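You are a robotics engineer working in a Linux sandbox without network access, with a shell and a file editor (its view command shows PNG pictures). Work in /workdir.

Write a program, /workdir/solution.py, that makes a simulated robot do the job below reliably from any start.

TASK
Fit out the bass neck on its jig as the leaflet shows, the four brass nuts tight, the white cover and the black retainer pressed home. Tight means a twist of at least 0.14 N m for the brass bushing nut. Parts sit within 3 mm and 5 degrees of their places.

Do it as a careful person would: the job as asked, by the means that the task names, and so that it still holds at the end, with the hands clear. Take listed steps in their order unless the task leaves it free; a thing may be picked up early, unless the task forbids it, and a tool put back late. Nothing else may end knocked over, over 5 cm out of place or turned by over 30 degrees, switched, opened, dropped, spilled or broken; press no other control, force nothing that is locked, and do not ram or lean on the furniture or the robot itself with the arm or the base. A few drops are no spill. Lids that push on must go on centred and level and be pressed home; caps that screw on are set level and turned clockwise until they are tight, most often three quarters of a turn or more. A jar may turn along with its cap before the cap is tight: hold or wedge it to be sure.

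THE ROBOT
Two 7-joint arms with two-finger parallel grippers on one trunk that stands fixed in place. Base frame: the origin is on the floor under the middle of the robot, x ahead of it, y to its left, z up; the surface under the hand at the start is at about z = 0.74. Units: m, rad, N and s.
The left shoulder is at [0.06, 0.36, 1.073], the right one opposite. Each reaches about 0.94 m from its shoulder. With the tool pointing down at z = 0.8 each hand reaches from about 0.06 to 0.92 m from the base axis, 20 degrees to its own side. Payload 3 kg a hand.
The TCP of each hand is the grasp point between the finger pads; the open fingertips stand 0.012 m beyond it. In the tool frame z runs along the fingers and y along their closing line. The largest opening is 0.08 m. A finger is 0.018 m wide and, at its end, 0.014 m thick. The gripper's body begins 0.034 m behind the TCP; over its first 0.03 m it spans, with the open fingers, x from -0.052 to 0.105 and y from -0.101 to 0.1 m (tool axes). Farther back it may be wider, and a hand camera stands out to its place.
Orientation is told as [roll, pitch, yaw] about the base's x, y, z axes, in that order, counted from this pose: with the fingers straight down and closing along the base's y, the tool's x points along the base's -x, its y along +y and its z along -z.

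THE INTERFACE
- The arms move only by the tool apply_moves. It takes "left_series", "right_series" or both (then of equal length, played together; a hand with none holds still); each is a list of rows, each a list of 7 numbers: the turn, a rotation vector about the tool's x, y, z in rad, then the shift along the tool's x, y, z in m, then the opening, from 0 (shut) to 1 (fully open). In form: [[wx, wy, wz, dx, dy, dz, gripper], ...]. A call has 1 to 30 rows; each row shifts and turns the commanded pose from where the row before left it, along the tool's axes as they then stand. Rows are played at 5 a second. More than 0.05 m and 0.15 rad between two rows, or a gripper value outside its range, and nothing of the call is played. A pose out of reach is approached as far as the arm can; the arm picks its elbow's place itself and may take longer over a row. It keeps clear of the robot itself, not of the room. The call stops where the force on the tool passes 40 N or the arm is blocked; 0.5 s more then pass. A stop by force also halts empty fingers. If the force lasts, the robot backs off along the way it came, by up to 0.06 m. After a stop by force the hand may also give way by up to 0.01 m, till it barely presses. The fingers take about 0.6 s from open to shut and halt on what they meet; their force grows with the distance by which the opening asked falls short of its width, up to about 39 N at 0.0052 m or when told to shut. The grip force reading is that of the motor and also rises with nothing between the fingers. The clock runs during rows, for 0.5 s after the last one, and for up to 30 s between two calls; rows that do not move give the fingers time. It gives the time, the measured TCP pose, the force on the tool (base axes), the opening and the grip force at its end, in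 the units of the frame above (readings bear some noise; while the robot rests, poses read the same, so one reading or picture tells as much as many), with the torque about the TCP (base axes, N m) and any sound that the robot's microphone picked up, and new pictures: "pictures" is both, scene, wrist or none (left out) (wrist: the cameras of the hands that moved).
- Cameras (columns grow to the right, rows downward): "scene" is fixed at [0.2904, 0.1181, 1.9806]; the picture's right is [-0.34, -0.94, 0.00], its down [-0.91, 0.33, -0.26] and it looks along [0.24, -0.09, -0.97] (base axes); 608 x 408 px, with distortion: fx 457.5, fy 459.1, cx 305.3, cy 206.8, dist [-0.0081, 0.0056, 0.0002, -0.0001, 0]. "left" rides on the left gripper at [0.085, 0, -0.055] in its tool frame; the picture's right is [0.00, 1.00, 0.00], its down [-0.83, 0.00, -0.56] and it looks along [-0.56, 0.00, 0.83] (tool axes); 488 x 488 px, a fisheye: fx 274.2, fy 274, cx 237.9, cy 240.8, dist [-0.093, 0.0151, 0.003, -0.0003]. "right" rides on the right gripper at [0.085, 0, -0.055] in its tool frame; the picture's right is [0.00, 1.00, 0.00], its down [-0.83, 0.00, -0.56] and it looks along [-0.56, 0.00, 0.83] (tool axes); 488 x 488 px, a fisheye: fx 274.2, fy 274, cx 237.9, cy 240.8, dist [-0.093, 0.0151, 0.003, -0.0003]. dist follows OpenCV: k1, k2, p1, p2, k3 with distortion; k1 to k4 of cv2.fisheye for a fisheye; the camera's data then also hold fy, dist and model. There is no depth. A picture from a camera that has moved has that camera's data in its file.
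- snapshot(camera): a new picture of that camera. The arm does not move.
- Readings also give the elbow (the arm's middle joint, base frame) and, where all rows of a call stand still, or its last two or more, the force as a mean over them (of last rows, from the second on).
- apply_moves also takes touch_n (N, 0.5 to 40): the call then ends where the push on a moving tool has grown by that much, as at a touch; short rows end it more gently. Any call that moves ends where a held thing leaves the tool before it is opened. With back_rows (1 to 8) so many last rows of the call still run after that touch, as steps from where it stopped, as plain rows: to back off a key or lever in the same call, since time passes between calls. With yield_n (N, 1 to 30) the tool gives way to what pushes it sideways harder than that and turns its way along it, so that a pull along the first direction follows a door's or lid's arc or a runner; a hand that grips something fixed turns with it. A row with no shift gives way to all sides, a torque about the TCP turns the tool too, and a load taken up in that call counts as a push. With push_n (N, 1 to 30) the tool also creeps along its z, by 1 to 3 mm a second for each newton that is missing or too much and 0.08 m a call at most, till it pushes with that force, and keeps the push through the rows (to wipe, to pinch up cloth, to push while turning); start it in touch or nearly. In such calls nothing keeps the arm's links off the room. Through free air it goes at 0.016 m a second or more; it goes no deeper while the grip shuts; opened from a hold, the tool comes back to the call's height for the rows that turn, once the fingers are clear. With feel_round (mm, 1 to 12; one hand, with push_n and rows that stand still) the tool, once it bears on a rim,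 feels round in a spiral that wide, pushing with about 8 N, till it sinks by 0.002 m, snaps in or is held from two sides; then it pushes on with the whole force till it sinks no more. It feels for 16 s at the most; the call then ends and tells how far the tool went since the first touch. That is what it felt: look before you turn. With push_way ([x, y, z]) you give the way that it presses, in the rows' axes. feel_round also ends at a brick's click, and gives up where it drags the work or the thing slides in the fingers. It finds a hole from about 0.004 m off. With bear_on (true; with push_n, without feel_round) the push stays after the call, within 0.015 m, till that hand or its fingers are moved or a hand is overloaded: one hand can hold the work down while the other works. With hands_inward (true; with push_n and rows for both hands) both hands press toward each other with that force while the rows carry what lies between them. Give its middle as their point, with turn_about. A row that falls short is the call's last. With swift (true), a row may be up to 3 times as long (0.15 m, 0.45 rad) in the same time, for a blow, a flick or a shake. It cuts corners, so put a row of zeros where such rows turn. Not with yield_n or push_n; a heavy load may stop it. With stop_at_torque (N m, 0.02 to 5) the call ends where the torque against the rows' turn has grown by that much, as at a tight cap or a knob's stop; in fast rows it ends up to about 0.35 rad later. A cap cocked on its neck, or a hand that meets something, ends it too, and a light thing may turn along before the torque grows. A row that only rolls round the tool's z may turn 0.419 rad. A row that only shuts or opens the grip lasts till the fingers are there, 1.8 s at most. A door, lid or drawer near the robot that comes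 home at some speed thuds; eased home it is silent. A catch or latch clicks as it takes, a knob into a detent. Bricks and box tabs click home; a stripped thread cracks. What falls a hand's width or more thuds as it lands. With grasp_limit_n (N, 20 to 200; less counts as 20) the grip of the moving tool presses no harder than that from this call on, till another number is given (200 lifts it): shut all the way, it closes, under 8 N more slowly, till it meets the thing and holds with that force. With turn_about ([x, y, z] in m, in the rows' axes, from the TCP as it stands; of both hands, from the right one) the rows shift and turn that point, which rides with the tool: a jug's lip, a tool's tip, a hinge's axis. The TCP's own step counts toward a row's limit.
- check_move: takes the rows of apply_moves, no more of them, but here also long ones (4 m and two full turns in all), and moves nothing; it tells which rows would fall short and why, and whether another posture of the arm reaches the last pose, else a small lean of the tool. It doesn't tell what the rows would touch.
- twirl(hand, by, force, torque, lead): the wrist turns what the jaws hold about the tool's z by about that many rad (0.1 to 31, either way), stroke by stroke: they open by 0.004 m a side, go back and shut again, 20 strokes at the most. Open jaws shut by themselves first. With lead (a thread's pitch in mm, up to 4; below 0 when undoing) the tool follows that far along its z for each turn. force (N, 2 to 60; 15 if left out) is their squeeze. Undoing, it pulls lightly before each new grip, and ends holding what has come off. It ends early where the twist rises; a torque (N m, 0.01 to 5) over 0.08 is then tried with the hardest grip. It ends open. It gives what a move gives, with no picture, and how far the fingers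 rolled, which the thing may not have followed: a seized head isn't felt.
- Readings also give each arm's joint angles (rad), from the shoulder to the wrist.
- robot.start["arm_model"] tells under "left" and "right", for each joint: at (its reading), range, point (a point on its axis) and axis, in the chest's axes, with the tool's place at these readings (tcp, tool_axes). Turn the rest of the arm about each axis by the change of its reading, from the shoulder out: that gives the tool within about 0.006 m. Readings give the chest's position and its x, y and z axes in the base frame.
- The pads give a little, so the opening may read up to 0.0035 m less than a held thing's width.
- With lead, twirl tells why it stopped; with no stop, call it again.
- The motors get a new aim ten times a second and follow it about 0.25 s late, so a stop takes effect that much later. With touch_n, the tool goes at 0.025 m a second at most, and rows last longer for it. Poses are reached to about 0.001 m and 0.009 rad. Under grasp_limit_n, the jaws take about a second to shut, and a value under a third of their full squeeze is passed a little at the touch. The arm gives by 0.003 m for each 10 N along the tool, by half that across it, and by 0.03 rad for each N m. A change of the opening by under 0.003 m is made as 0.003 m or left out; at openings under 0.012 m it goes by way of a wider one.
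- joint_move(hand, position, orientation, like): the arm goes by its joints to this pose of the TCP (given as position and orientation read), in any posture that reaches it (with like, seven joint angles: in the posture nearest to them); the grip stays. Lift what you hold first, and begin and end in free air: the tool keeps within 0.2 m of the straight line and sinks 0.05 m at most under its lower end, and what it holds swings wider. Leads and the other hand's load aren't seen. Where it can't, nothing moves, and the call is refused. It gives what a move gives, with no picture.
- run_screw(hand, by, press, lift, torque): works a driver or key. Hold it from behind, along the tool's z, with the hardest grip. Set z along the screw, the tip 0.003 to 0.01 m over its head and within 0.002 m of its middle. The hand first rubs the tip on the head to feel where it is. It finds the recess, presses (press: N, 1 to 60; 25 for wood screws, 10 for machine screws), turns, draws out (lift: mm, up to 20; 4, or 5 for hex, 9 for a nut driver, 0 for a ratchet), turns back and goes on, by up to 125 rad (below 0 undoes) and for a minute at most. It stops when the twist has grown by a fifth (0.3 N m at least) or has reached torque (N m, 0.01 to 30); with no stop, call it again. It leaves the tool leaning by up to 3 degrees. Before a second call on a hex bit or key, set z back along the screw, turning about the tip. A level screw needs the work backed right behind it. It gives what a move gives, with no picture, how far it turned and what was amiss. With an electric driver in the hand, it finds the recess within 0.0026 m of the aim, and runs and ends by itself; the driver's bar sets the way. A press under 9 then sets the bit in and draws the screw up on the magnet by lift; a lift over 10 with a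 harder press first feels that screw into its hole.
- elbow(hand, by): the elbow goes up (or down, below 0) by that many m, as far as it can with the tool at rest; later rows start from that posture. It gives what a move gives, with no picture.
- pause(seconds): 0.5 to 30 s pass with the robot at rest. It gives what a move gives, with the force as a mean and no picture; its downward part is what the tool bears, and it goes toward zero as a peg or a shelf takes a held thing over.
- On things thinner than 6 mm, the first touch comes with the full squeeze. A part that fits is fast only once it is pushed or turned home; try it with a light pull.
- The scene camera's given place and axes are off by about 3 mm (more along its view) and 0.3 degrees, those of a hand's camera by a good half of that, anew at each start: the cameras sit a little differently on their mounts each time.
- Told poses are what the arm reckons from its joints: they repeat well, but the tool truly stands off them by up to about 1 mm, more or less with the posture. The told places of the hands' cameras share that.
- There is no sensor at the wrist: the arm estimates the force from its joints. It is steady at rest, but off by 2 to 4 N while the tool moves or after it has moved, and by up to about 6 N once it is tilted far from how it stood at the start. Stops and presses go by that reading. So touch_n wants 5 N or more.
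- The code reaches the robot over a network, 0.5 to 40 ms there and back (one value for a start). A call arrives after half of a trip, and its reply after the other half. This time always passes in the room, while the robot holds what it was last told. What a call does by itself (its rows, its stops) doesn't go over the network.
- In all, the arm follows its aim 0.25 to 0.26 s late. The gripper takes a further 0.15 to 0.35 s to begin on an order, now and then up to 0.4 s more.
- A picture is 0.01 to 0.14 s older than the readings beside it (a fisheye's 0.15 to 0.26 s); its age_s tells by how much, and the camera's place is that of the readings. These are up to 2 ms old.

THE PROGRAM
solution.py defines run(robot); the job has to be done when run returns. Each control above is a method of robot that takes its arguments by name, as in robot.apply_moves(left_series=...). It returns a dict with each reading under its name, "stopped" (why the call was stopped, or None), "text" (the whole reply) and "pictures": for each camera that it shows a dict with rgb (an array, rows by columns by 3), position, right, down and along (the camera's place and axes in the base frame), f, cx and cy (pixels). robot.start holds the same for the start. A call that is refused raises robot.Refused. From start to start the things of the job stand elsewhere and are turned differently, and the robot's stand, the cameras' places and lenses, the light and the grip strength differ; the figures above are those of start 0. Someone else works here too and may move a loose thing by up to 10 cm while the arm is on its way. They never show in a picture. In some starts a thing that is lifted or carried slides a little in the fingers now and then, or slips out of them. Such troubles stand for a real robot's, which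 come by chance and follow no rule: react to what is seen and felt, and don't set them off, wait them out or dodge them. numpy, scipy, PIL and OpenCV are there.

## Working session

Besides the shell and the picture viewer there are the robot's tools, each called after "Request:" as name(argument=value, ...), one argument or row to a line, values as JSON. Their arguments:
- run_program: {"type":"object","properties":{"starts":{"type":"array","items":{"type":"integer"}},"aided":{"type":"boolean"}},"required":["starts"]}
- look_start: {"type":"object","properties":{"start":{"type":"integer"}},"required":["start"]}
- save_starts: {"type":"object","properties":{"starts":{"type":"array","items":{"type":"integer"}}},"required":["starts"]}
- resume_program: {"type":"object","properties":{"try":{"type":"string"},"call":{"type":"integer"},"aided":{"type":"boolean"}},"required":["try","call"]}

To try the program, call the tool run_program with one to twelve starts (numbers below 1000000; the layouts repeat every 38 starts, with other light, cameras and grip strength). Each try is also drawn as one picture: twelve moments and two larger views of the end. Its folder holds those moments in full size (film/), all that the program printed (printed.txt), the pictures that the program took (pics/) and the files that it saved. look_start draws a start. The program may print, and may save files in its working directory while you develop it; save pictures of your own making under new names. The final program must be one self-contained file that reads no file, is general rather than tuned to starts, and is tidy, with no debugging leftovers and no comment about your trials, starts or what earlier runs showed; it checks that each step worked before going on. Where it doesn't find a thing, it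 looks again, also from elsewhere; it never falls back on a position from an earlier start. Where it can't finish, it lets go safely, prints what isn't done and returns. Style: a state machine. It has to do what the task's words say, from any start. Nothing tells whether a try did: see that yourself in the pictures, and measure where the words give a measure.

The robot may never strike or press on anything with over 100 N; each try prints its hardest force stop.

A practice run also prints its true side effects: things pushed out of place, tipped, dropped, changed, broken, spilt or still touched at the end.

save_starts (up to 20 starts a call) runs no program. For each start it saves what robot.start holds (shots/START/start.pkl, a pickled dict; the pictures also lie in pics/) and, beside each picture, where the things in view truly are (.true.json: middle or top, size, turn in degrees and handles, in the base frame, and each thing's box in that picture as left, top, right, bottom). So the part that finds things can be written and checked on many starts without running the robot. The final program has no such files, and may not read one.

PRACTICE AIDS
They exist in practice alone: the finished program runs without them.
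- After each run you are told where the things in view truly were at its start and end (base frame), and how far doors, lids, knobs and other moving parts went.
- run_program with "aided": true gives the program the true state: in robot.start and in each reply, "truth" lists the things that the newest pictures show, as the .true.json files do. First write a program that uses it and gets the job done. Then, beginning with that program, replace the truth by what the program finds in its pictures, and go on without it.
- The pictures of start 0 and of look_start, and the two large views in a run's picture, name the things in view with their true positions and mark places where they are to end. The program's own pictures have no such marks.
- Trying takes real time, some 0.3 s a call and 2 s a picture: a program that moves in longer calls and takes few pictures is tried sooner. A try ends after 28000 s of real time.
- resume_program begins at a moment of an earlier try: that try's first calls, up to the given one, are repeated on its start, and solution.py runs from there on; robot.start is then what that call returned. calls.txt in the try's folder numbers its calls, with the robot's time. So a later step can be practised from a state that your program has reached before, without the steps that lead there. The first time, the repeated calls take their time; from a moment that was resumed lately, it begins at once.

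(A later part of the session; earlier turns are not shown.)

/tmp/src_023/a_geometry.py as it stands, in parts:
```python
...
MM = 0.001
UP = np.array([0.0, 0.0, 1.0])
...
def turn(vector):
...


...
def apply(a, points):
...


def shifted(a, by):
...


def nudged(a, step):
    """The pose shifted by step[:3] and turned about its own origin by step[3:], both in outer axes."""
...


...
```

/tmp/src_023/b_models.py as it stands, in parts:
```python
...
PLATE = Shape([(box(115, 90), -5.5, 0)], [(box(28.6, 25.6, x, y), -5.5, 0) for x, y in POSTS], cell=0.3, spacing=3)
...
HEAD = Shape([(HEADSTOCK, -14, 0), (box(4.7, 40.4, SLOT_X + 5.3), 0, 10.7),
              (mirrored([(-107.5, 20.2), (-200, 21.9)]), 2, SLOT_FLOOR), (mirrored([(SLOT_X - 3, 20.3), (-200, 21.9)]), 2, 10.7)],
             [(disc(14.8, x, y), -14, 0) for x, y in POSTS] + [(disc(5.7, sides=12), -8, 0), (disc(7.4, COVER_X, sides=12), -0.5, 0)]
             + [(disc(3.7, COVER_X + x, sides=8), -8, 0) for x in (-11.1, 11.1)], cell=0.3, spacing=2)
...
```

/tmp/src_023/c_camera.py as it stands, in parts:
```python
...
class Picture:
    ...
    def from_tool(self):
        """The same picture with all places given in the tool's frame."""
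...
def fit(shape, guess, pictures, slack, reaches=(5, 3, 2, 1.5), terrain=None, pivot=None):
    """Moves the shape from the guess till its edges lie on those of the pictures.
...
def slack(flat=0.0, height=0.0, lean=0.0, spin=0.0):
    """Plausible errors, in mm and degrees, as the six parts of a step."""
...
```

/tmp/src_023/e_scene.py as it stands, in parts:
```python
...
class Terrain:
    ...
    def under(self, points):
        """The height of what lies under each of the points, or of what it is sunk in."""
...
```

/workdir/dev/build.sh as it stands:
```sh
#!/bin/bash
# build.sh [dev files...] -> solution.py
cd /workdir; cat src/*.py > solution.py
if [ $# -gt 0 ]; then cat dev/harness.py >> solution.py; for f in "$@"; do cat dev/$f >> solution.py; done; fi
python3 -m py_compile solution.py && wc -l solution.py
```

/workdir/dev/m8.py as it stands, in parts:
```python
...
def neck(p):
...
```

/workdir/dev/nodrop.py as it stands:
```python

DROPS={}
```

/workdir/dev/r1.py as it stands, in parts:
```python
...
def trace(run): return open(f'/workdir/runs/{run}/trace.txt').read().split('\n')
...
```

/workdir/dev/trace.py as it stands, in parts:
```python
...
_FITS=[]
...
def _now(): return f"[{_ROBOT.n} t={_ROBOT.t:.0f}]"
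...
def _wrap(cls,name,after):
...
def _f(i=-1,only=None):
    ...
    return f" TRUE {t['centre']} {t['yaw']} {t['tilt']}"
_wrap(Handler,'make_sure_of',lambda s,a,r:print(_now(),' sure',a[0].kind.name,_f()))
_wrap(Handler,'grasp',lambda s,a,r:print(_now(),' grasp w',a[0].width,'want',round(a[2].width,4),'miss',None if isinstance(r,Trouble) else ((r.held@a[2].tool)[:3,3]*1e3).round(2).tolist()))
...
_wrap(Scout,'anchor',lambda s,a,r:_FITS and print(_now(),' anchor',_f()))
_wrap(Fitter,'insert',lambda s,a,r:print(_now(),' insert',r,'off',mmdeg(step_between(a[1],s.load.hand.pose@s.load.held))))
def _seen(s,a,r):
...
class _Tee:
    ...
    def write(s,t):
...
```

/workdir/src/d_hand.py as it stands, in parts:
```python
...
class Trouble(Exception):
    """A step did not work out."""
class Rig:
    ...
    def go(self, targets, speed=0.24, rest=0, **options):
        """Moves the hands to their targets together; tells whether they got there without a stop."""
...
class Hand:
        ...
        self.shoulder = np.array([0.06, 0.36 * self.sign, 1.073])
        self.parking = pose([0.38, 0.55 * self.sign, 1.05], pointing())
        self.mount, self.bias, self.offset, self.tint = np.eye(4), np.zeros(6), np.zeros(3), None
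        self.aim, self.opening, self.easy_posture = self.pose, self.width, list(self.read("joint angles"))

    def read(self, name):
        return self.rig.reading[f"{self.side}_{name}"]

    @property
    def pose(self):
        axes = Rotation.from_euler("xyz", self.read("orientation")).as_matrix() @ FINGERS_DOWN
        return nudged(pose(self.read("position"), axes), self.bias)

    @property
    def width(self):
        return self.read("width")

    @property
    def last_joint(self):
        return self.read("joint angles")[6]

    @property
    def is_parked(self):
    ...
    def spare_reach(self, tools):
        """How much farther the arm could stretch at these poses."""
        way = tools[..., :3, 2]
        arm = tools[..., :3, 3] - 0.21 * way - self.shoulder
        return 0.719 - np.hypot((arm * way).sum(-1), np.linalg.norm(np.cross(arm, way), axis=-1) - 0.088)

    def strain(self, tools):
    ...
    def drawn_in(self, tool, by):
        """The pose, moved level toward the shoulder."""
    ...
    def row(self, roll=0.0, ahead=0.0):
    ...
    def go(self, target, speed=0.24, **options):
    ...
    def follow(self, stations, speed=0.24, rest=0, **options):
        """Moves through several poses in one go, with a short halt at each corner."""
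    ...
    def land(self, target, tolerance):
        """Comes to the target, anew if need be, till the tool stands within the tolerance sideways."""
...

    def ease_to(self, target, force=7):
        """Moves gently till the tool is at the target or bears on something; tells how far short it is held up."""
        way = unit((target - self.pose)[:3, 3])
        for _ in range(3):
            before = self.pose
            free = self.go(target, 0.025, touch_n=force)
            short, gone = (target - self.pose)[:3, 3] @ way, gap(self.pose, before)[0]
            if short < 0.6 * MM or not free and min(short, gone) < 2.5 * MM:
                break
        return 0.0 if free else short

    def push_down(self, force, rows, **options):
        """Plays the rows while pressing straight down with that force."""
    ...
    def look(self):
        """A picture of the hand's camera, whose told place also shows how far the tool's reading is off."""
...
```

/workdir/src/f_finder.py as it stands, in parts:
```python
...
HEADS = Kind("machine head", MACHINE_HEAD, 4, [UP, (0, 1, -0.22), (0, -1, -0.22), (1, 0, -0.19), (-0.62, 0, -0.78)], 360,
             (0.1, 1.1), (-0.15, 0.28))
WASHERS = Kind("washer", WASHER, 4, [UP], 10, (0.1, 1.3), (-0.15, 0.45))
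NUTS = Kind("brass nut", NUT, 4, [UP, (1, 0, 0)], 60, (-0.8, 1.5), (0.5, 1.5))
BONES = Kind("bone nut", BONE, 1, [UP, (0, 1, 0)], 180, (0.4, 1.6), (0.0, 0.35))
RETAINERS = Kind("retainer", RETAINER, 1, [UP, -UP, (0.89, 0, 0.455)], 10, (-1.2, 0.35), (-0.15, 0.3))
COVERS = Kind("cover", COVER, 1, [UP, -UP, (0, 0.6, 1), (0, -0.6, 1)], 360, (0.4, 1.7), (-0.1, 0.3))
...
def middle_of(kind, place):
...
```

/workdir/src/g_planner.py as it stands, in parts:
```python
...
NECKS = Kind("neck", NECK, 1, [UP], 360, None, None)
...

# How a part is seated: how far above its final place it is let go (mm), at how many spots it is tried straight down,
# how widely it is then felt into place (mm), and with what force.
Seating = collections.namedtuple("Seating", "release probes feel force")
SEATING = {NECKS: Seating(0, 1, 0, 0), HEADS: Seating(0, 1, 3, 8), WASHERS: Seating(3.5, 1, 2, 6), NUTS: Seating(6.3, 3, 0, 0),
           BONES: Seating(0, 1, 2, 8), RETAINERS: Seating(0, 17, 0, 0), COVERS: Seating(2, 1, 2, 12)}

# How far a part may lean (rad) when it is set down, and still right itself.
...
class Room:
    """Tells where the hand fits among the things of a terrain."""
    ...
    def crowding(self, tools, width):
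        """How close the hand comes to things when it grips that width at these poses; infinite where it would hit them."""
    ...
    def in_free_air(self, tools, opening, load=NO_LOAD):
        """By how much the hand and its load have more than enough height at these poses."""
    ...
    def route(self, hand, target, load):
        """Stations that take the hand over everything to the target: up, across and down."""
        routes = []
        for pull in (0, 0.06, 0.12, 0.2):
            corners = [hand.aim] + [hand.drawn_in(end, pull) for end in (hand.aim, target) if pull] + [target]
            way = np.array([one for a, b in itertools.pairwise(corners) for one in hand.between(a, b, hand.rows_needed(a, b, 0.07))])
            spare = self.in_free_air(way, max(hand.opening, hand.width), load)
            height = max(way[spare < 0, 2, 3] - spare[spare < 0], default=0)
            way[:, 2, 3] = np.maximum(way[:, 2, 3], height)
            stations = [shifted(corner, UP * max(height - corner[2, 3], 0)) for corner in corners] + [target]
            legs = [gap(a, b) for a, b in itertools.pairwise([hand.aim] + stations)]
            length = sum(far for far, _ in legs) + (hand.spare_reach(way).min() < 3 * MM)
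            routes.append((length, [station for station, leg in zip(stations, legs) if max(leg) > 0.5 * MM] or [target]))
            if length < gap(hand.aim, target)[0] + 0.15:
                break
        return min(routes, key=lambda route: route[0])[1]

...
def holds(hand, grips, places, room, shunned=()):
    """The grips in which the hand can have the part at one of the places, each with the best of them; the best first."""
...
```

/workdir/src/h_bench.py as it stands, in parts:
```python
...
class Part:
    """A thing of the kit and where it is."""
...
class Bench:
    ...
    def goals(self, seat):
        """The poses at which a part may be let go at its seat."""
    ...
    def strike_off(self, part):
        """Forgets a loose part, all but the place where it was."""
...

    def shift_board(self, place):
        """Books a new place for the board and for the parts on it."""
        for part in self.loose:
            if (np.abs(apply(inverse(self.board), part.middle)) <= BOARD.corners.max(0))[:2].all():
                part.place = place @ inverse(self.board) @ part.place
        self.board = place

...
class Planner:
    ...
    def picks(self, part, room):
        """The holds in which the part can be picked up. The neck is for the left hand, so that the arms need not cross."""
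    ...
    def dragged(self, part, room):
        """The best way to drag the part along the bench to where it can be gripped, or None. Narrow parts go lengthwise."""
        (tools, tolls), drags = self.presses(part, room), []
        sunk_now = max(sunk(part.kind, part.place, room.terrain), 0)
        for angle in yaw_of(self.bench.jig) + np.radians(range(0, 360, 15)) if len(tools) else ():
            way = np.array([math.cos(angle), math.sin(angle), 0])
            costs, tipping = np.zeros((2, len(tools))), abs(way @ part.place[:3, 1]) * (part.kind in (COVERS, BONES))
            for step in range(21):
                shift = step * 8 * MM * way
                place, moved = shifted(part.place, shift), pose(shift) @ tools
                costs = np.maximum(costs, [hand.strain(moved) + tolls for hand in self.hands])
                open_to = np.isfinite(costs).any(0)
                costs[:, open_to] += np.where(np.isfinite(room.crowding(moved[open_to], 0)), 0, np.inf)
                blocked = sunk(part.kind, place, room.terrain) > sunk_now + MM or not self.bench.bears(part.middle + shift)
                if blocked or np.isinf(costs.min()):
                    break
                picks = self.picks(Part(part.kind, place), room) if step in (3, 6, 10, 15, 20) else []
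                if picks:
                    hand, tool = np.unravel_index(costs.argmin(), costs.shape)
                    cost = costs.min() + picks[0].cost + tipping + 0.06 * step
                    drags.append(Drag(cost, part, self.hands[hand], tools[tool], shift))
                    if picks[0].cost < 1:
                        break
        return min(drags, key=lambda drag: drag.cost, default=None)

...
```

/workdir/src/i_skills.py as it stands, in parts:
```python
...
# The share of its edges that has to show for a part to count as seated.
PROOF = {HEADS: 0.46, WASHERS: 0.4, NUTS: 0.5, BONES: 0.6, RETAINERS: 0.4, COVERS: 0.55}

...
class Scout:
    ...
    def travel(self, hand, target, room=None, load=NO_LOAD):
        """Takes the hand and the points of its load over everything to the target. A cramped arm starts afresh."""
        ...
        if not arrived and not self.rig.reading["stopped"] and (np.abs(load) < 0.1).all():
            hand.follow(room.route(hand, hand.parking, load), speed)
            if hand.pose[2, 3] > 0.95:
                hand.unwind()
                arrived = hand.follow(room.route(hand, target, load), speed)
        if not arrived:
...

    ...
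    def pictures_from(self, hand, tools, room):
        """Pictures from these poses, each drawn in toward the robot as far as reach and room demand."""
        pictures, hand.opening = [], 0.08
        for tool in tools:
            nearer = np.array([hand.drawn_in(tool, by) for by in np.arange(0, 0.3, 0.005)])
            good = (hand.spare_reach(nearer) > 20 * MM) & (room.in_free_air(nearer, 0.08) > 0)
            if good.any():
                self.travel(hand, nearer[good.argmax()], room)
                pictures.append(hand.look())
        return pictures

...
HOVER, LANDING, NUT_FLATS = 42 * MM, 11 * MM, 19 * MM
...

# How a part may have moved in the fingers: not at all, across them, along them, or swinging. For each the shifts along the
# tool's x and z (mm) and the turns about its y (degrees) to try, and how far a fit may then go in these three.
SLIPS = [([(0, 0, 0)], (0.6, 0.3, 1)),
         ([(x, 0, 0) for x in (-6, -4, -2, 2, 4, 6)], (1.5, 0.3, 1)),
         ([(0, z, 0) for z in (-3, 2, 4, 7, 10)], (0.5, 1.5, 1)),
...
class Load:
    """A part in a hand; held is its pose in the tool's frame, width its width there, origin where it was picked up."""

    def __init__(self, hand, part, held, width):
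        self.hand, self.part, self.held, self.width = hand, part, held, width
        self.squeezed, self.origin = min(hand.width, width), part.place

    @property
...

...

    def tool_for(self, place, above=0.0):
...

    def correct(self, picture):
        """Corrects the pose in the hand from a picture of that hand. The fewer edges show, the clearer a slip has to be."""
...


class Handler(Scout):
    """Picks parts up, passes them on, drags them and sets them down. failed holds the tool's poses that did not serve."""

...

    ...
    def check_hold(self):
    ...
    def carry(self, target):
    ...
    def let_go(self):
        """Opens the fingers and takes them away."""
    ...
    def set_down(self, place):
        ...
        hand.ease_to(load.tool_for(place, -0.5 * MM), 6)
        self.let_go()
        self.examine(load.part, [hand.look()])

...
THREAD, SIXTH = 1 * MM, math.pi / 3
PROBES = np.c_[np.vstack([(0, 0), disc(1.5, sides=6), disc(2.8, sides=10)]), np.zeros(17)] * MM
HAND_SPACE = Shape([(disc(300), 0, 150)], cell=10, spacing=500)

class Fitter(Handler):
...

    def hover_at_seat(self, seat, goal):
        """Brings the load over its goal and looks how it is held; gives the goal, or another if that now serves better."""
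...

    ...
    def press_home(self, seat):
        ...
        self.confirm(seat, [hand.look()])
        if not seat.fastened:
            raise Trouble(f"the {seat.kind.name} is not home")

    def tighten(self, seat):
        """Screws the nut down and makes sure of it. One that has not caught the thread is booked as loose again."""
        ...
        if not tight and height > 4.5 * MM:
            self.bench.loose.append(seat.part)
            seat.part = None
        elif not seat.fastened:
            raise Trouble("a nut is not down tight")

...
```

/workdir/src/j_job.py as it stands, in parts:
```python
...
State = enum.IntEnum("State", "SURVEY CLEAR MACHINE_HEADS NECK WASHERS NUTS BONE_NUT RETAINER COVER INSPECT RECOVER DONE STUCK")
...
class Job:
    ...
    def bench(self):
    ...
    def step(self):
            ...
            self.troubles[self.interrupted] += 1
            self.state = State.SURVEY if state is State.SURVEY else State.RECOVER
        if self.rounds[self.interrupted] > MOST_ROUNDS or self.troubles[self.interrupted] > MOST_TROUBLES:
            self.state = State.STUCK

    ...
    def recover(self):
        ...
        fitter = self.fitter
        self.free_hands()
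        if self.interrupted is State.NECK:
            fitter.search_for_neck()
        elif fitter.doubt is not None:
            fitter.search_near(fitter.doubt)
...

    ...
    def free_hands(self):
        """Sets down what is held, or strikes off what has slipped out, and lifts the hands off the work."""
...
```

```bash
cd /workdir && cp -r src /tmp/src_025 && python3 - <<'EOF'
import re
def sub(path, old, new):
    s=open(path).read(); assert s.count(old)==1,(path,old,s.count(old)); open(path,'w').write(s.replace(old,new))
H,G,B,I,J=('src/'+n for n in('d_hand.py','g_planner.py','h_bench.py','i_skills.py','j_job.py'))
sub(H,'''        """How much farther the arm could stretch at these poses."""
        way = tools[..., :3, 2]
        arm = tools[..., :3, 3] - 0.21 * way - self.shoulder
        return 0.719 - np.hypot((arm * way).sum(-1), np.linalg.norm(np.cross(arm, way), axis=-1) - 0.088)
''','''        """How much farther the arm could both stretch and fold at these poses."""
        way = tools[..., :3, 2]
        arm = tools[..., :3, 3] - 0.21 * way - self.shoulder
        span = np.hypot((arm * way).sum(-1), np.linalg.norm(np.cross(arm, way), axis=-1) - 0.088)
        return np.minimum(0.719 - span, np.linalg.norm(arm[..., :2], axis=-1) - 0.29)
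''')
sub(H,'''    def ease_to(self, target, force=7):''','''    def ease_to(self, target, force=7, speed=0.025):''')
sub(H,'''free = self.go(target, 0.025, touch_n=force)''','''free = self.go(target, speed, touch_n=force)''')
sub(G,'for pull in (0, 0.06, 0.12, 0.2):','for pull in (0, 0.06, -0.08, 0.12, 0.2):')
sub(G,'''# How a part is seated: how far above its final place it is let go (mm), at how many spots it is tried straight down,
# how widely it is then felt into place (mm), and with what force.
Seating = collections.namedtuple("Seating", "release probes feel force")
SEATING = {NECKS: Seating(0, 1, 0, 0), HEADS: Seating(0, 1, 3, 8), WASHERS: Seating(3.5, 1, 2, 6), NUTS: Seating(6.3, 3, 0, 0),
           BONES: Seating(0, 1, 2, 8), RETAINERS: Seating(0, 17, 0, 0), COVERS: Seating(2, 1, 2, 12)}
''','''# How a part is seated: how far above its final place it is let go (mm), how widely it is felt into place if it does not
# go straight down (mm), with what force, and whether it has pegs, which may land on the headstock's face.
Seating = collections.namedtuple("Seating", "release feel force pegs")
SEATING = {NECKS: Seating(0, 0, 0, False), HEADS: Seating(0, 3, 8, False), WASHERS: Seating(3.5, 2, 6, False),
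           NUTS: Seating(6.3, 0, 0, False), BONES: Seating(0, 2, 8, False), RETAINERS: Seating(0, 0, 0, True),
           COVERS: Seating(2, 2, 12, True)}
''')
sub(B,'''                picks = self.picks(Part(part.kind, place), room) if step in (3, 6, 10, 15, 20) else []
                if picks:
                    hand, tool = np.unravel_index(costs.argmin(), costs.shape)
                    cost = costs.min() + picks[0].cost + tipping + 0.06 * step
''','''                picks = self.picks(Part(part.kind, place), room) if step in (2, 3, 6, 10, 15, 20) else []
                if picks:
                    hand, tool = np.unravel_index(costs.argmin(), costs.shape)
                    fall = max(room.terrain.under(part.middle) - room.terrain.under(part.middle + shift), 0)
                    cost = costs.min() + picks[0].cost + tipping + 0.06 * step + fall / (15 * MM)
''')
sub(I,'RETAINERS: 0.4, COVERS: 0.55}','RETAINERS: 0.5, COVERS: 0.55}')
sub(I,'''            hand.follow(room.route(hand, hand.parking, load), speed)
            if hand.pose[2, 3] > 0.95:
''','''            if not hand.follow(room.route(hand, hand.parking, load), speed) and not self.rig.reading["stopped"]:
                hand.go(hand.drawn_in(shifted(hand.aim, UP * max(1 - hand.aim[2, 3], 0)), 0.1 * np.sign(hand.extent - 0.5)), speed)
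            if hand.pose[2, 3] > 0.95:
''')
sub(H,'''    @property
    def is_parked(self):''','''    @property
    def extent(self):
        """How far out from its shoulder the tool stands."""
        return np.linalg.norm((self.pose[:3, 3] - self.shoulder)[:2])

    @property
    def is_parked(self):''')
sub(I,'''# How a part may have moved in the fingers: not at all, across them, along them, or swinging. For each the shifts along the
# tool's x and z (mm) and the turns about its y (degrees) to try, and how far a fit may then go in these three.
SLIPS = [([(0, 0, 0)], (0.6, 0.3, 1)),
         ([(x, 0, 0)''','''# How a part may have slipped in the fingers: across them, along them, or swinging. For each the shifts along the tool's
# x and z (mm) and the turns about its y (degrees) to try, and how far a fit may then go in these three.
SLIPS = [([(x, 0, 0)''')
sub(I,'''    """A part in a hand; held is its pose in the tool's frame, width its width there, origin where it was picked up."""

    def __init__(self, hand, part, held, width):
        self.hand, self.part, self.held, self.width = hand, part, held, width
        self.squeezed, self.origin = min(hand.width, width), part.place
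''','''    """A part in a hand.

    held is its pose in the tool's frame, width its width there, origin where it was picked up. felt tells that a touch
    has shown how far down it reaches.
    """

    def __init__(self, hand, part, held, width):
        self.hand, self.part, self.held, self.width = hand, part, held, width
        self.squeezed, self.origin, self.felt = min(hand.width, width), part.place, False
''')
s=open(I).read()
a=s.index('    def correct(self, picture):'); b=s.index('class Handler(Scout)')
s=s[:a]+'''    def foot(self, held):
        """The lowest corner of the part, if it were held so, in the tool's frame."""
        corners = apply(held, self.part.kind.shape.corners)
        return corners[(corners @ self.hand.pose[2, :3]).argmin()]

    def bears_on(self, height):
        """Takes in that the part was stopped by a face at that height, unless it is deeper; tells how far off it was thought."""
        above = apply(self.hand.pose, self.foot(self.held))[2] - height
        if above > -1.5 * MM:
            self.held, self.felt = shifted(self.held, -above * self.hand.pose[2, :3]), True
        return above

    def correct(self, picture):
        """Corrects the pose in the hand from a picture of that hand. The fewer edges show, the clearer a slip has to be."""
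        kind, view, up = self.part.kind, [picture.from_tool()], self.hand.pose[2, :3]
        points = apply(self.held, kind.shape.points)
        pinched = (np.abs(points[:, 0]) < 9 * MM) & (np.abs(points[:, 2] - 2 * MM) < 10 * MM)
        pinch = points[pinched].sum(0) / max(pinched.sum(), 1)
        yaws, found = (0, -0.12, 0.12, -0.25, 0.25) if kind.period > 10 else (0,), []
        unmoved = ([(0, 0, 0)], (0.25, 0.8, 1) if kind is RETAINERS else (0.6, 0.3, 1))
        for steps, (across, along, swing) in [unmoved] + SLIPS:
            across, along = (1.5, 0.1) if self.felt else (across, along)
            loose = np.r_[np.array([across, 0.3, along]) * MM, np.radians([0.7, swing, 2 * (kind.period > 10)])]
            for (x, z, angle), yaw in itertools.product(steps, yaws):
                pivot = pinch + np.array([x, 0, z]) * MM
                guess = pose(pivot, turn([0, math.radians(angle), 0])) @ pose(-pinch) @ self.held @ pose(yaw=yaw)
                if self.felt:
                    guess = shifted(guess, up * (up @ (self.foot(self.held) - self.foot(guess))))
                    pivot = self.foot(guess)
                found.append((fit(kind.shape, guess, view, loose, (3, 2, 1.5, 1.5), pivot=pivot), x == z == angle == 0))
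        expected = max(found[0][0].count, 15)
        scores = [seen.support * min(seen.count / expected, 1) + still * (0.03 + 3 / expected) for seen, still in found]
        self.held, self.felt = found[np.argmax(scores)][0].place, False


'''+s[b:]
a=s.index('PROBES = np.c_'); b=s.index('HAND_SPACE = ')
s=s[:a]+'''# The tries at a seat: shifts along the tool's x and y (mm) and a turn about the vertical.
TRIES = [(0, 0, 0), (0, 0, 0), (0.7, 0, 0.025), (-0.7, 0, -0.025), (0, 0, 0), (0, 0.6, 0), (0, -0.6, 0), (1.4, 0, 0), (-1.4, 0, 0)]
'''+s[b:]
a=s.index('    def hover_at_seat(self'); b=s.index('        self.let_go()\n        self.bench.strike_off(load.part)')
s=s[:a]+'''    def drift(self, seat, picture):
        """How far from its booked place the picture shows the plate or headstock with this seat."""
        shape, place = (PLATE, self.bench.jig) if seat.kind is HEADS else (HEAD, self.bench.neck.place)
        terrain = self.bench.terrain(self.load.part)
        seen = fit(shape, place, [picture], slack(1, 0.3, 0.01, 0.1), (4, 3, 2, 1.5), terrain)
        return (seen.place - place)[:3, 3] * (seen.support > 0.45 and seen.count > 100)

    def hover_at_seat(self, seat, goal):
        """Brings the load over its goal and looks at both; gives the goal, or another if that now serves better, and its drift."""
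        load, hand = self.load, self.load.hand
        self.carry(load.tool_for(goal, HOVER))
        picture = hand.look()
        load.correct(picture)
        room = Room(self.bench.terrain(load.part))
        if np.isinf(room.crowding(load.tool_for(goal, 3 * MM)[None], load.width)[0]):
            puts = holds(hand, [load.grip], [shifted(one, UP * 3 * MM) for one in self.bench.goals(seat)], room)
            if not puts:
                raise Trouble(f"the {seat.kind.name} lies badly in the fingers")
            goal = shifted(puts[0].place, -UP * 3 * MM)
            self.carry(load.tool_for(goal, HOVER))
        return goal, self.drift(seat, picture)

    def insert(self, seat, goal, attempt):
        """One try at taking the load down to its goal in the seat; tells whether it went in."""
        load, hand, how = self.load, self.load.hand, SEATING[seat.kind]
        x, y, yaw = TRIES[attempt]
        goal = nudged(goal, np.r_[hand.pose[:2, :2] @ [x, y] * MM, 0, UP * yaw])
        face, enough = goal[2, 3] - how.release * MM - seat.local[2, 3], (1.8 if seat.kind is COVERS else 2.5) * MM

        def still_to_go():
            return middle_of(seat.kind, hand.pose @ load.held)[2] - middle_of(seat.kind, goal)[2]

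        if not hand.land(load.tool_for(goal, LANDING - how.release * MM), 0.3 * MM):
            return False
        hand.ease_to(shifted(hand.aim, -UP * (still_to_go() + 1.2 * MM)), speed=0.006 if how.pegs else 0.025)
        if how.pegs and still_to_go() > enough and load.bears_on(face) > 1.5 * MM:
            return False
        if how.feel and still_to_go() > enough - 0.5 * MM:
            hand.push_down(how.force, [hand.row()] * 3, feel_round=how.feel + attempt // 2)
            load.felt = False
        self.check_hold()
        return -3 * MM < still_to_go() < enough

    def seat_load(self, seat, goal):
        """Takes the load to its goal in the seat and leaves it there."""
        load, hand, self.doubt = self.load, self.load.hand, goal[:3, 3]
        for attempt in range(5 if SEATING[seat.kind].feel else len(TRIES)):
            goal, drift = self.hover_at_seat(seat, goal)
            if self.insert(seat, shifted(goal, drift), attempt):
                break
            hand.go(shifted(hand.aim, UP * 20 * MM), 0.05)
        else:
            raise Trouble(f"the {seat.kind.name} does not go into its seat")
'''+s[b:]
open(I,'w').write(s)
sub(I,'''        if not seat.fastened:
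            raise Trouble(f"the {seat.kind.name} is not home")
''','''        if not seat.fastened:
            self.bench.unseat(seat)
            raise Trouble(f"the {seat.kind.name} is not home")
''')
sub(I,'''            self.bench.loose.append(seat.part)
            seat.part = None
''','''            self.bench.unseat(seat)
''')
sub(B,'''    def shift_board(self, place):''','''    def unseat(self, seat):
        """Books the part in the seat as loose."""
        self.loose.append(seat.part)
        seat.part = None

    def shift_board(self, place):''')
sub(J,'''            self.state = State.SURVEY if state is State.SURVEY else State.RECOVER
''','''            self.state = State.RECOVER
''')
sub(J,'''        self.free_hands()
        if self.interrupted is State.NECK:''','''        self.free_hands()
        if self.interrupted is State.SURVEY:
            return State.SURVEY
        if self.interrupted is State.NECK:''')
EOF
python3 - <<'EOF'
import pickle,numpy as np
D=pickle.load(open('/tmp/q8.pkl','rb')); np.set_printoptions(suppress=True,linewidth=160)
for k,v in D.items():
    v=np.array(v,float); print(k,len(v),'felt',v[:,6].sum(),'ok',v[:,7].sum(),'z off of successes',np.percentile(v[v[:,7]>0,5],(0,10,50,90,100)).round(1),'calls',np.percentile(v[:,8],(50,90,100)))
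v=np.array(D['cover'],float); print(v[:,3:9].round(1).T)
EOF
```

```text
machine head 100 felt 27.0 ok 99.0 z off of successes [-1.6 -0.3  0.2  0.8  1.4] calls [5. 7. 9.]
washer 73 felt 0.0 ok 73.0 z off of successes [-1.6 -1.4 -0.9 -0.3  0.4] calls [4. 7. 9.]
brass nut 86 felt 0.0 ok 80.0 z off of successes [-1.1 -0.8 -0.4  0.2  1. ] calls [5. 7. 9.]
bone nut 18 felt 2.0 ok 18.0 z off of successes [-1.1 -0.4  0.   0.4  1.1] calls [5. 7. 9.]
retainer 21 felt 3.0 ok 19.0 z off of successes [0.  0.2 0.7 1.4 2.2] calls [ 7. 27. 67.]
cover 15 felt 5.0 ok 15.0 z off of successes [-0.4 -0.3  0.1  0.5  0.9] calls [5.  8.2 9. ]
[[ 1.3 -0.3  0.2 -0.7  0.4 -0.1 -0.6 -0.2  0.1  1.   0.   0.4  0.1  0.8 -0.1]
 [ 0.7 -0.2  0.6 -2.4  0.1  0.4 -0.3 -0.8 -0.2  1.5  0.3  0.   0.4  0.2 -1.6]
 [ 0.9  0.   0.1 -0.1  0.   0.1  0.4 -0.3 -0.1 -0.4  0.2  0.6  0.4  0.5 -0.3]
 [ 1.   0.   0.   1.   0.   0.   1.   0.   0.   1.   0.   0.   0.   0.   1. ]
 [ 1.   1.   1.   1.   1.   1.   1.   1.   1.   1.   1.   1.   1.   1.   1. ]
 [ 5.   5.   4.   5.   9.   4.   6.   5.   6.   4.   4.   6.   4.   7.   9. ]]
```

```bash
cd /workdir && python3 - <<'EOF'
def sub(path, old, new):
    s=open(path).read(); assert s.count(old)==1,(path,old,s.count(old)); open(path,'w').write(s.replace(old,new))
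H,G,B,I,J=('src/'+n for n in('d_hand.py','g_planner.py','h_bench.py','i_skills.py','j_job.py'))
sub(G,'RETAINERS: Seating(0, 0, 0, True)','RETAINERS: Seating(2, 0, 0, True)')
sub(I,'(1.8 if seat.kind is COVERS else 2.5) * MM','(1.8 if how.pegs else 2.5) * MM')
sub(I,'''"""Pictures from these poses, each drawn in toward the robot as far as reach and room demand."""''','''"""Pictures from these poses, each moved toward the shoulder or away from it as far as reach and room demand."""''')
sub(I,'''            nearer = np.array([hand.drawn_in(tool, by) for by in np.arange(0, 0.3, 0.005)])
            good = (hand.spare_reach(nearer) > 20 * MM) & (room.in_free_air(nearer, 0.08) > 0)
            if good.any():
                self.travel(hand, nearer[good.argmax()], room)
''','''            choices = np.array([hand.drawn_in(tool, by * MM) for by in sorted(range(-60, 300, 5), key=abs)])
            good = (hand.spare_reach(choices) > 20 * MM) & (room.in_free_air(choices, 0.08) > 0)
            if good.any():
                self.travel(hand, choices[good.argmax()], room)
''')
sub('dev/trace.py','''_wrap(Fitter,'insert',''','''_wrap(Fitter,'drift',lambda s,a,r:a[0].kind in (RETAINERS,COVERS,HEADS,BONES) and print(_now(),' drift',(r*1e3).round(2).tolist(),f's={_FITS[-1][2].support:.2f} n={_FITS[-1][2].count}'))
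_wrap(Load,'bears_on',lambda s,a,r:print(_now(),' bears_on',round(r*1e3,2)))
_wrap(Fitter,'insert',''')
sub('dev/trace.py',"""print(_now(),' sure',a[0].kind.name,_f()))""","""print(_now(),' sure',a[0].kind.name,_f(0)))""")
EOF
python3 dev/names.py | grep -v "unused local"; dev/build.sh; cd dev; time python3 p1.py 13 5 17 30 36 16 20 2>&1 | cut -c1-600
```

```text
unused globals ['run']
foreign attrs ['CORNER', 'Counter', 'IntEnum', 'Refused', 'SIZE', 'T', '_replace', 'all', 'any', 'append', 'apply_moves', 'argmax', 'argmin', 'as_matrix', 'as_rotvec', 'astype', 'cholesky', 'contextmanager', 'copy', 'cost', 'default_rng', 'depths', 'feel', 'filled', 'firmness', 'fitting', 'force', 'get', 'inv', 'items', 'join', 'joint_move', 'least_squares', 'lower', 'masked_array', 'max', 'mean', 'median', 'min', 'namedtuple', 'norm', 'normal', 'outer', 'pegs', 'penalty', 'pick', 'put', 'ravel', 'release', 'remove', 'replace', 'reshape', 'round', 'score', 'seat', 'shift', 'size', 'solve', 'sort', 'spot', 'start', 'sum', 'support', 'suppress', 'take', 'tolist', 'transpose', 'uniform', 'values', 'x', 'yaws']
unused defs ['run']
long lines 21
2475 solution.py
{'neck': 666, 'machine head': 4224, 'washer': 10368, 'brass nut': 11664, 'bone nut': 4320, 'retainer': 11008, 'cover': 1728} 0.9612808227539062
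multiprocessing.pool.RemoteTraceback: 
"""
Traceback (most recent call last):
  File "/workdir/dev/p1.py", line 41, in work
    t0=time.time(); o=simulate(bench_of(s)); return f'== {s} {time.time()-t0:.0f}s '+'; '.join(o)
                               ~~~~~~~~^^^
  File "/workdir/dev/p1.py", line 8, in bench_of
    G,m=pickle.load(open(f'/workdir/dev/cal{s}.pkl','rb')); N,B,Lf,tb=pickle.load(open(f'/workdir/dev/st{s}.pkl','rb'))
                    ~~~~^^^^^^^^^^^^^^^^^^^^^^^^^^^^^^^^^
FileNotFoundError: [Errno 2] No such file or directory: '/workdir/dev/cal13.pkl'
"""

The above exception was the direct cause of the following exception:

Traceback (most recent call last):
  File "/workdir/dev/p1.py", line 47, in <module>
    for r in p.imap(work,[int(a) for a in sys.argv[1:]] or STARTS): print(r,flush=True)
             ~~~~~~^^^^^^^^^^^^^^^^^^^^^^^^^^^^^^^^^^^^^^^^^^^^^^^
FileNotFoundError: [Errno 2] No such file or directory: '/workdir/dev/cal13.pkl'
real	0m1.490s
user	0m1.572s
sys	0m0.095s
```

```bash
cd /workdir && dev/build.sh trace.py drop.py nodrop.py
```

```text
2685 solution.py
```

Request:
run_program(
  starts=[13,16,21,24],
  aided=true,
)

```text
start 13: the program ran to its end; ended at 776 s after 444 calls; force stops 0; side effects: none; picture: runs/026_start13/film.png
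truly, at the start (base frame, m): machine head middle [0.372, -0.182, 0.767], turned 31.0 degrees; machine head middle [0.362, -0.471, 0.767], turned 100.0 degrees; machine head middle [0.353, -0.26, 0.767], turned 103.0 degrees; machine head middle [0.415, -0.35, 0.767], turned -121.0 degrees; bass neck middle [0.402, 0.295, 0.753], turned -88.0 degrees; headstock washer middle [0.525, -0.177, 0.757], turned -90.0 degrees; headstock washer middle [0.525, -0.229, 0.757], turned -90.0 degrees; headstock washer middle [0.525, -0.281, 0.757], turned -90.0 degrees; headstock washer middle [0.525, -0.333, 0.757], turned -90.0 degrees; bone string nut middle [0.663, -0.202, 0.754], turned 165.0 degrees; brass bushing nut middle [0.661, -0.412, 0.744], turned 107.0 degrees; brass bushing nut middle [0.438, -0.198, 0.744], turned 113.0 degrees; brass bushing nut middle [0.681, -0.093, 0.744], turned -119.0 degrees; brass bushing nut middle [0.316, -0.398, 0.744], turned 127.0 degrees; truss rod cover middle [0.441, -0.143, 0.745], turned 121.0 degrees; round string retainer middle [0.494, -0.08, 0.75], turned 154.0 degrees
truly, at the end (base frame, m): machine head middle [0.518, -0.06, 0.797], turned 90.0 degrees; machine head middle [0.612, 0.005, 0.797], turned -90.0 degrees; machine head middle [0.518, 0.005, 0.797], turned 90.0 degrees; machine head middle [0.612, -0.06, 0.797], turned -90.0 degrees; bass neck middle [0.565, 0.267, 0.797], turned -90.0 degrees; headstock washer middle [0.589, -0.059, 0.8], turned -40.0 degrees; headstock washer middle [0.541, -0.06, 0.8], turned -33.0 degrees; headstock washer middle [0.589, 0.005, 0.8], turned -33.0 degrees; headstock washer middle [0.541, 0.005, 0.8], turned -32.0 degrees; bone string nut middle [0.565, 0.088, 0.811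], turned 90.0 degrees; brass bushing nut middle [0.541, -0.06, 0.81], turned 165.0 degrees; brass bushing nut middle [0.589, -0.06, 0.81], turned 105.0 degrees; brass bushing nut middle [0.589, 0.005, 0.81], turned -60.0 degrees; brass bushing nut middle [0.541, 0.005, 0.81], turned -135.0 degrees; truss rod cover middle [0.565, 0.05, 0.798], turned -90.0 degrees; round string retainer middle [0.565, -0.027, 0.8], turned -134.0 degrees
DONE {} [444 t=776] real 1270

start 16: the program ran to its end; ended at 745 s after 454 calls; force stops 1, the hardest at 40 N; side effects: none; picture: runs/026_start16/film.png
truly, at the start (base frame, m): machine head middle [0.478, 0.138, 0.767], turned -153.0 degrees; machine head middle [0.381, -0.393, 0.767], turned -33.0 degrees; machine head middle [0.44, -0.122, 0.767], turned 14.0 degrees; machine head middle [0.335, -0.154, 0.767], turned -12.0 degrees; bass neck middle [0.387, 0.324, 0.753], turned -90.0 degrees; headstock washer middle [0.525, -0.127, 0.757], turned -90.0 degrees; headstock washer middle [0.525, -0.179, 0.757], turned -90.0 degrees; headstock washer middle [0.525, -0.231, 0.757], turned -90.0 degrees; headstock washer middle [0.525, -0.283, 0.757], turned -90.0 degrees; bone string nut middle [0.609, -0.076, 0.746], turned -143.0 degrees; brass bushing nut middle [0.313, -0.015, 0.744], turned 43.0 degrees; brass bushing nut middle [0.814, -0.288, 0.744], turned -156.0 degrees; brass bushing nut middle [0.578, -0.265, 0.752], turned -90.0 degrees; brass bushing nut middle [0.388, -0.227, 0.744], turned 157.0 degrees; truss rod cover middle [0.629, -0.167, 0.753], turned -13.0 degrees; round string retainer middle [0.389, -0.161, 0.75], turned -153.0 degrees
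truly, at the end (base frame, m): machine head middle [0.612, -0.009, 0.797], turned -90.0 degrees; machine head middle [0.612, 0.056, 0.797], turned -90.0 degrees; machine head middle [0.519, -0.01, 0.797], turned 90.0 degrees; machine head middle [0.519, 0.055, 0.797], turned 90.0 degrees; bass neck middle [0.565, 0.316, 0.797], turned -90.0 degrees; headstock washer middle [0.59, -0.01, 0.8], turned -38.0 degrees; headstock washer middle [0.542, -0.01, 0.8], turned -37.0 degrees; headstock washer middle [0.542, 0.055, 0.8], turned -32.0 degrees; headstock washer middle [0.59, 0.055, 0.8], turned -24.0 degrees; bone string nut middle [0.565, 0.137, 0.811], turned 90.0 degrees; brass bushing nut middle [0.541, -0.01, 0.81], turned 45.0 degrees; brass bushing nut middle [0.589, 0.056, 0.81], turned -120.0 degrees; brass bushing nut middle [0.541, 0.055, 0.81], turned 0.0 degrees; brass bushing nut middle [0.589, -0.009, 0.81], turned 165.0 degrees; truss rod cover middle [0.566, 0.099, 0.798], turned -90.0 degrees; round string retainer middle [0.566, 0.023, 0.8], turned -157.0 degrees
DONE {'NUTS': 1, 'COVER': 1} [454 t=745] real 1119

start 21: the program ran to its end; ended at 682 s after 399 calls; force stops 1, the hardest at 40 N; side effects: none; picture: runs/026_start21/film.png
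truly, at the start (base frame, m): machine head middle [0.441, -0.103, 0.767], turned -92.0 degrees; machine head middle [0.44, -0.196, 0.767], turned 126.0 degrees; machine head middle [0.441, -0.289, 0.767], turned 151.0 degrees; machine head middle [0.489, -0.381, 0.767], turned -82.0 degrees; bass neck middle [0.446, 0.349, 0.753], turned -91.0 degrees; headstock washer middle [0.575, -0.077, 0.757], turned -90.0 degrees; headstock washer middle [0.575, -0.129, 0.757], turned -90.0 degrees; headstock washer middle [0.575, -0.181, 0.757], turned -90.0 degrees; headstock washer middle [0.575, -0.233, 0.757], turned -90.0 degrees; bone string nut middle [0.739, -0.047, 0.746], turned -68.0 degrees; brass bushing nut middle [0.52, 0.105, 0.744], turned 1.0 degrees; brass bushing nut middle [0.537, 0.224, 0.744], turned -107.0 degrees; brass bushing nut middle [0.749, 0.009, 0.744], turned -10.0 degrees; brass bushing nut middle [0.506, -0.062, 0.744], turned 93.0 degrees; truss rod cover middle [0.885, -0.174, 0.745], turned 143.0 degrees; round string retainer middle [0.664, -0.262, 0.758], turned 28.0 degrees
truly, at the end (base frame, m): machine head middle [0.662, 0.04, 0.797], turned -90.0 degrees; machine head middle [0.569, 0.04, 0.797], turned 90.0 degrees; machine head middle [0.662, 0.105, 0.797], turned -90.0 degrees; machine head middle [0.568, 0.105, 0.797], turned 90.0 degrees; bass neck middle [0.615, 0.366, 0.797], turned -90.0 degrees; headstock washer middle [0.591, 0.105, 0.8], turned -36.0 degrees; headstock washer middle [0.639, 0.04, 0.8], turned -40.0 degrees; headstock washer middle [0.639, 0.104, 0.8], turned -21.0 degrees; headstock washer middle [0.591, 0.04, 0.8], turned -40.0 degrees; bone string nut middle [0.615, 0.186, 0.811], turned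 -90.0 degrees; brass bushing nut middle [0.639, 0.105, 0.81], turned 1.0 degrees; brass bushing nut middle [0.591, 0.04, 0.81], turned -15.0 degrees; brass bushing nut middle [0.591, 0.105, 0.81], turned 60.0 degrees; brass bushing nut middle [0.639, 0.04, 0.81], turned 105.0 degrees; truss rod cover middle [0.615, 0.148, 0.798], turned -91.0 degrees; round string retainer middle [0.615, 0.072, 0.8], turned 58.0 degrees
DONE {} [399 t=682] real 1188

start 24: the program ran to its end; ended at 759 s after 450 calls; force stops 0; side effects: none; picture: runs/026_start24/film.png
truly, at the start (base frame, m): machine head middle [0.47, -0.176, 0.767], turned 176.0 degrees; machine head middle [0.548, -0.178, 0.767], turned -82.0 degrees; machine head middle [0.61, -0.428, 0.767], turned -104.0 degrees; machine head middle [0.582, -0.293, 0.767], turned -13.0 degrees; bass neck middle [0.569, 0.295, 0.753], turned -87.0 degrees; headstock washer middle [0.675, -0.127, 0.757], turned -90.0 degrees; headstock washer middle [0.675, -0.179, 0.757], turned -90.0 degrees; headstock washer middle [0.675, -0.231, 0.757], turned -90.0 degrees; headstock washer middle [0.675, -0.283, 0.757], turned -90.0 degrees; bone string nut middle [0.8, -0.049, 0.746], turned -161.0 degrees; brass bushing nut middle [0.834, 0.002, 0.744], turned 95.0 degrees; brass bushing nut middle [0.792, -0.169, 0.752], turned -18.0 degrees; brass bushing nut middle [0.591, -0.372, 0.744], turned -141.0 degrees; brass bushing nut middle [0.526, -0.279, 0.744], turned -4.0 degrees; truss rod cover middle [0.704, -0.357, 0.745], turned 140.0 degrees; round string retainer middle [0.813, 0.111, 0.75], turned 13.0 degrees
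truly, at the end (base frame, m): machine head middle [0.669, 0.055, 0.797], turned 90.0 degrees; machine head middle [0.762, -0.01, 0.797], turned -90.0 degrees; machine head middle [0.669, -0.01, 0.797], turned 90.0 degrees; machine head middle [0.762, 0.055, 0.797], turned -90.0 degrees; bass neck middle [0.715, 0.316, 0.797], turned -90.0 degrees; headstock washer middle [0.692, 0.055, 0.8], turned -39.0 degrees; headstock washer middle [0.74, -0.01, 0.8], turned -39.0 degrees; headstock washer middle [0.74, 0.055, 0.8], turned -84.0 degrees; headstock washer middle [0.692, -0.01, 0.8], turned -48.0 degrees; bone string nut middle [0.716, 0.137, 0.811], turned -90.0 degrees; brass bushing nut middle [0.691, 0.055, 0.81], turned 45.0 degrees; brass bushing nut middle [0.739, 0.055, 0.81], turned -30.0 degrees; brass bushing nut middle [0.739, -0.01, 0.81], turned -135.0 degrees; brass bushing nut middle [0.691, -0.01, 0.81], turned 46.0 degrees; truss rod cover middle [0.716, 0.099, 0.798], turned -91.0 degrees; round string retainer middle [0.716, 0.022, 0.8], turned -11.0 degrees
DONE {'NUTS': 1} [450 t=759] real 1160
```

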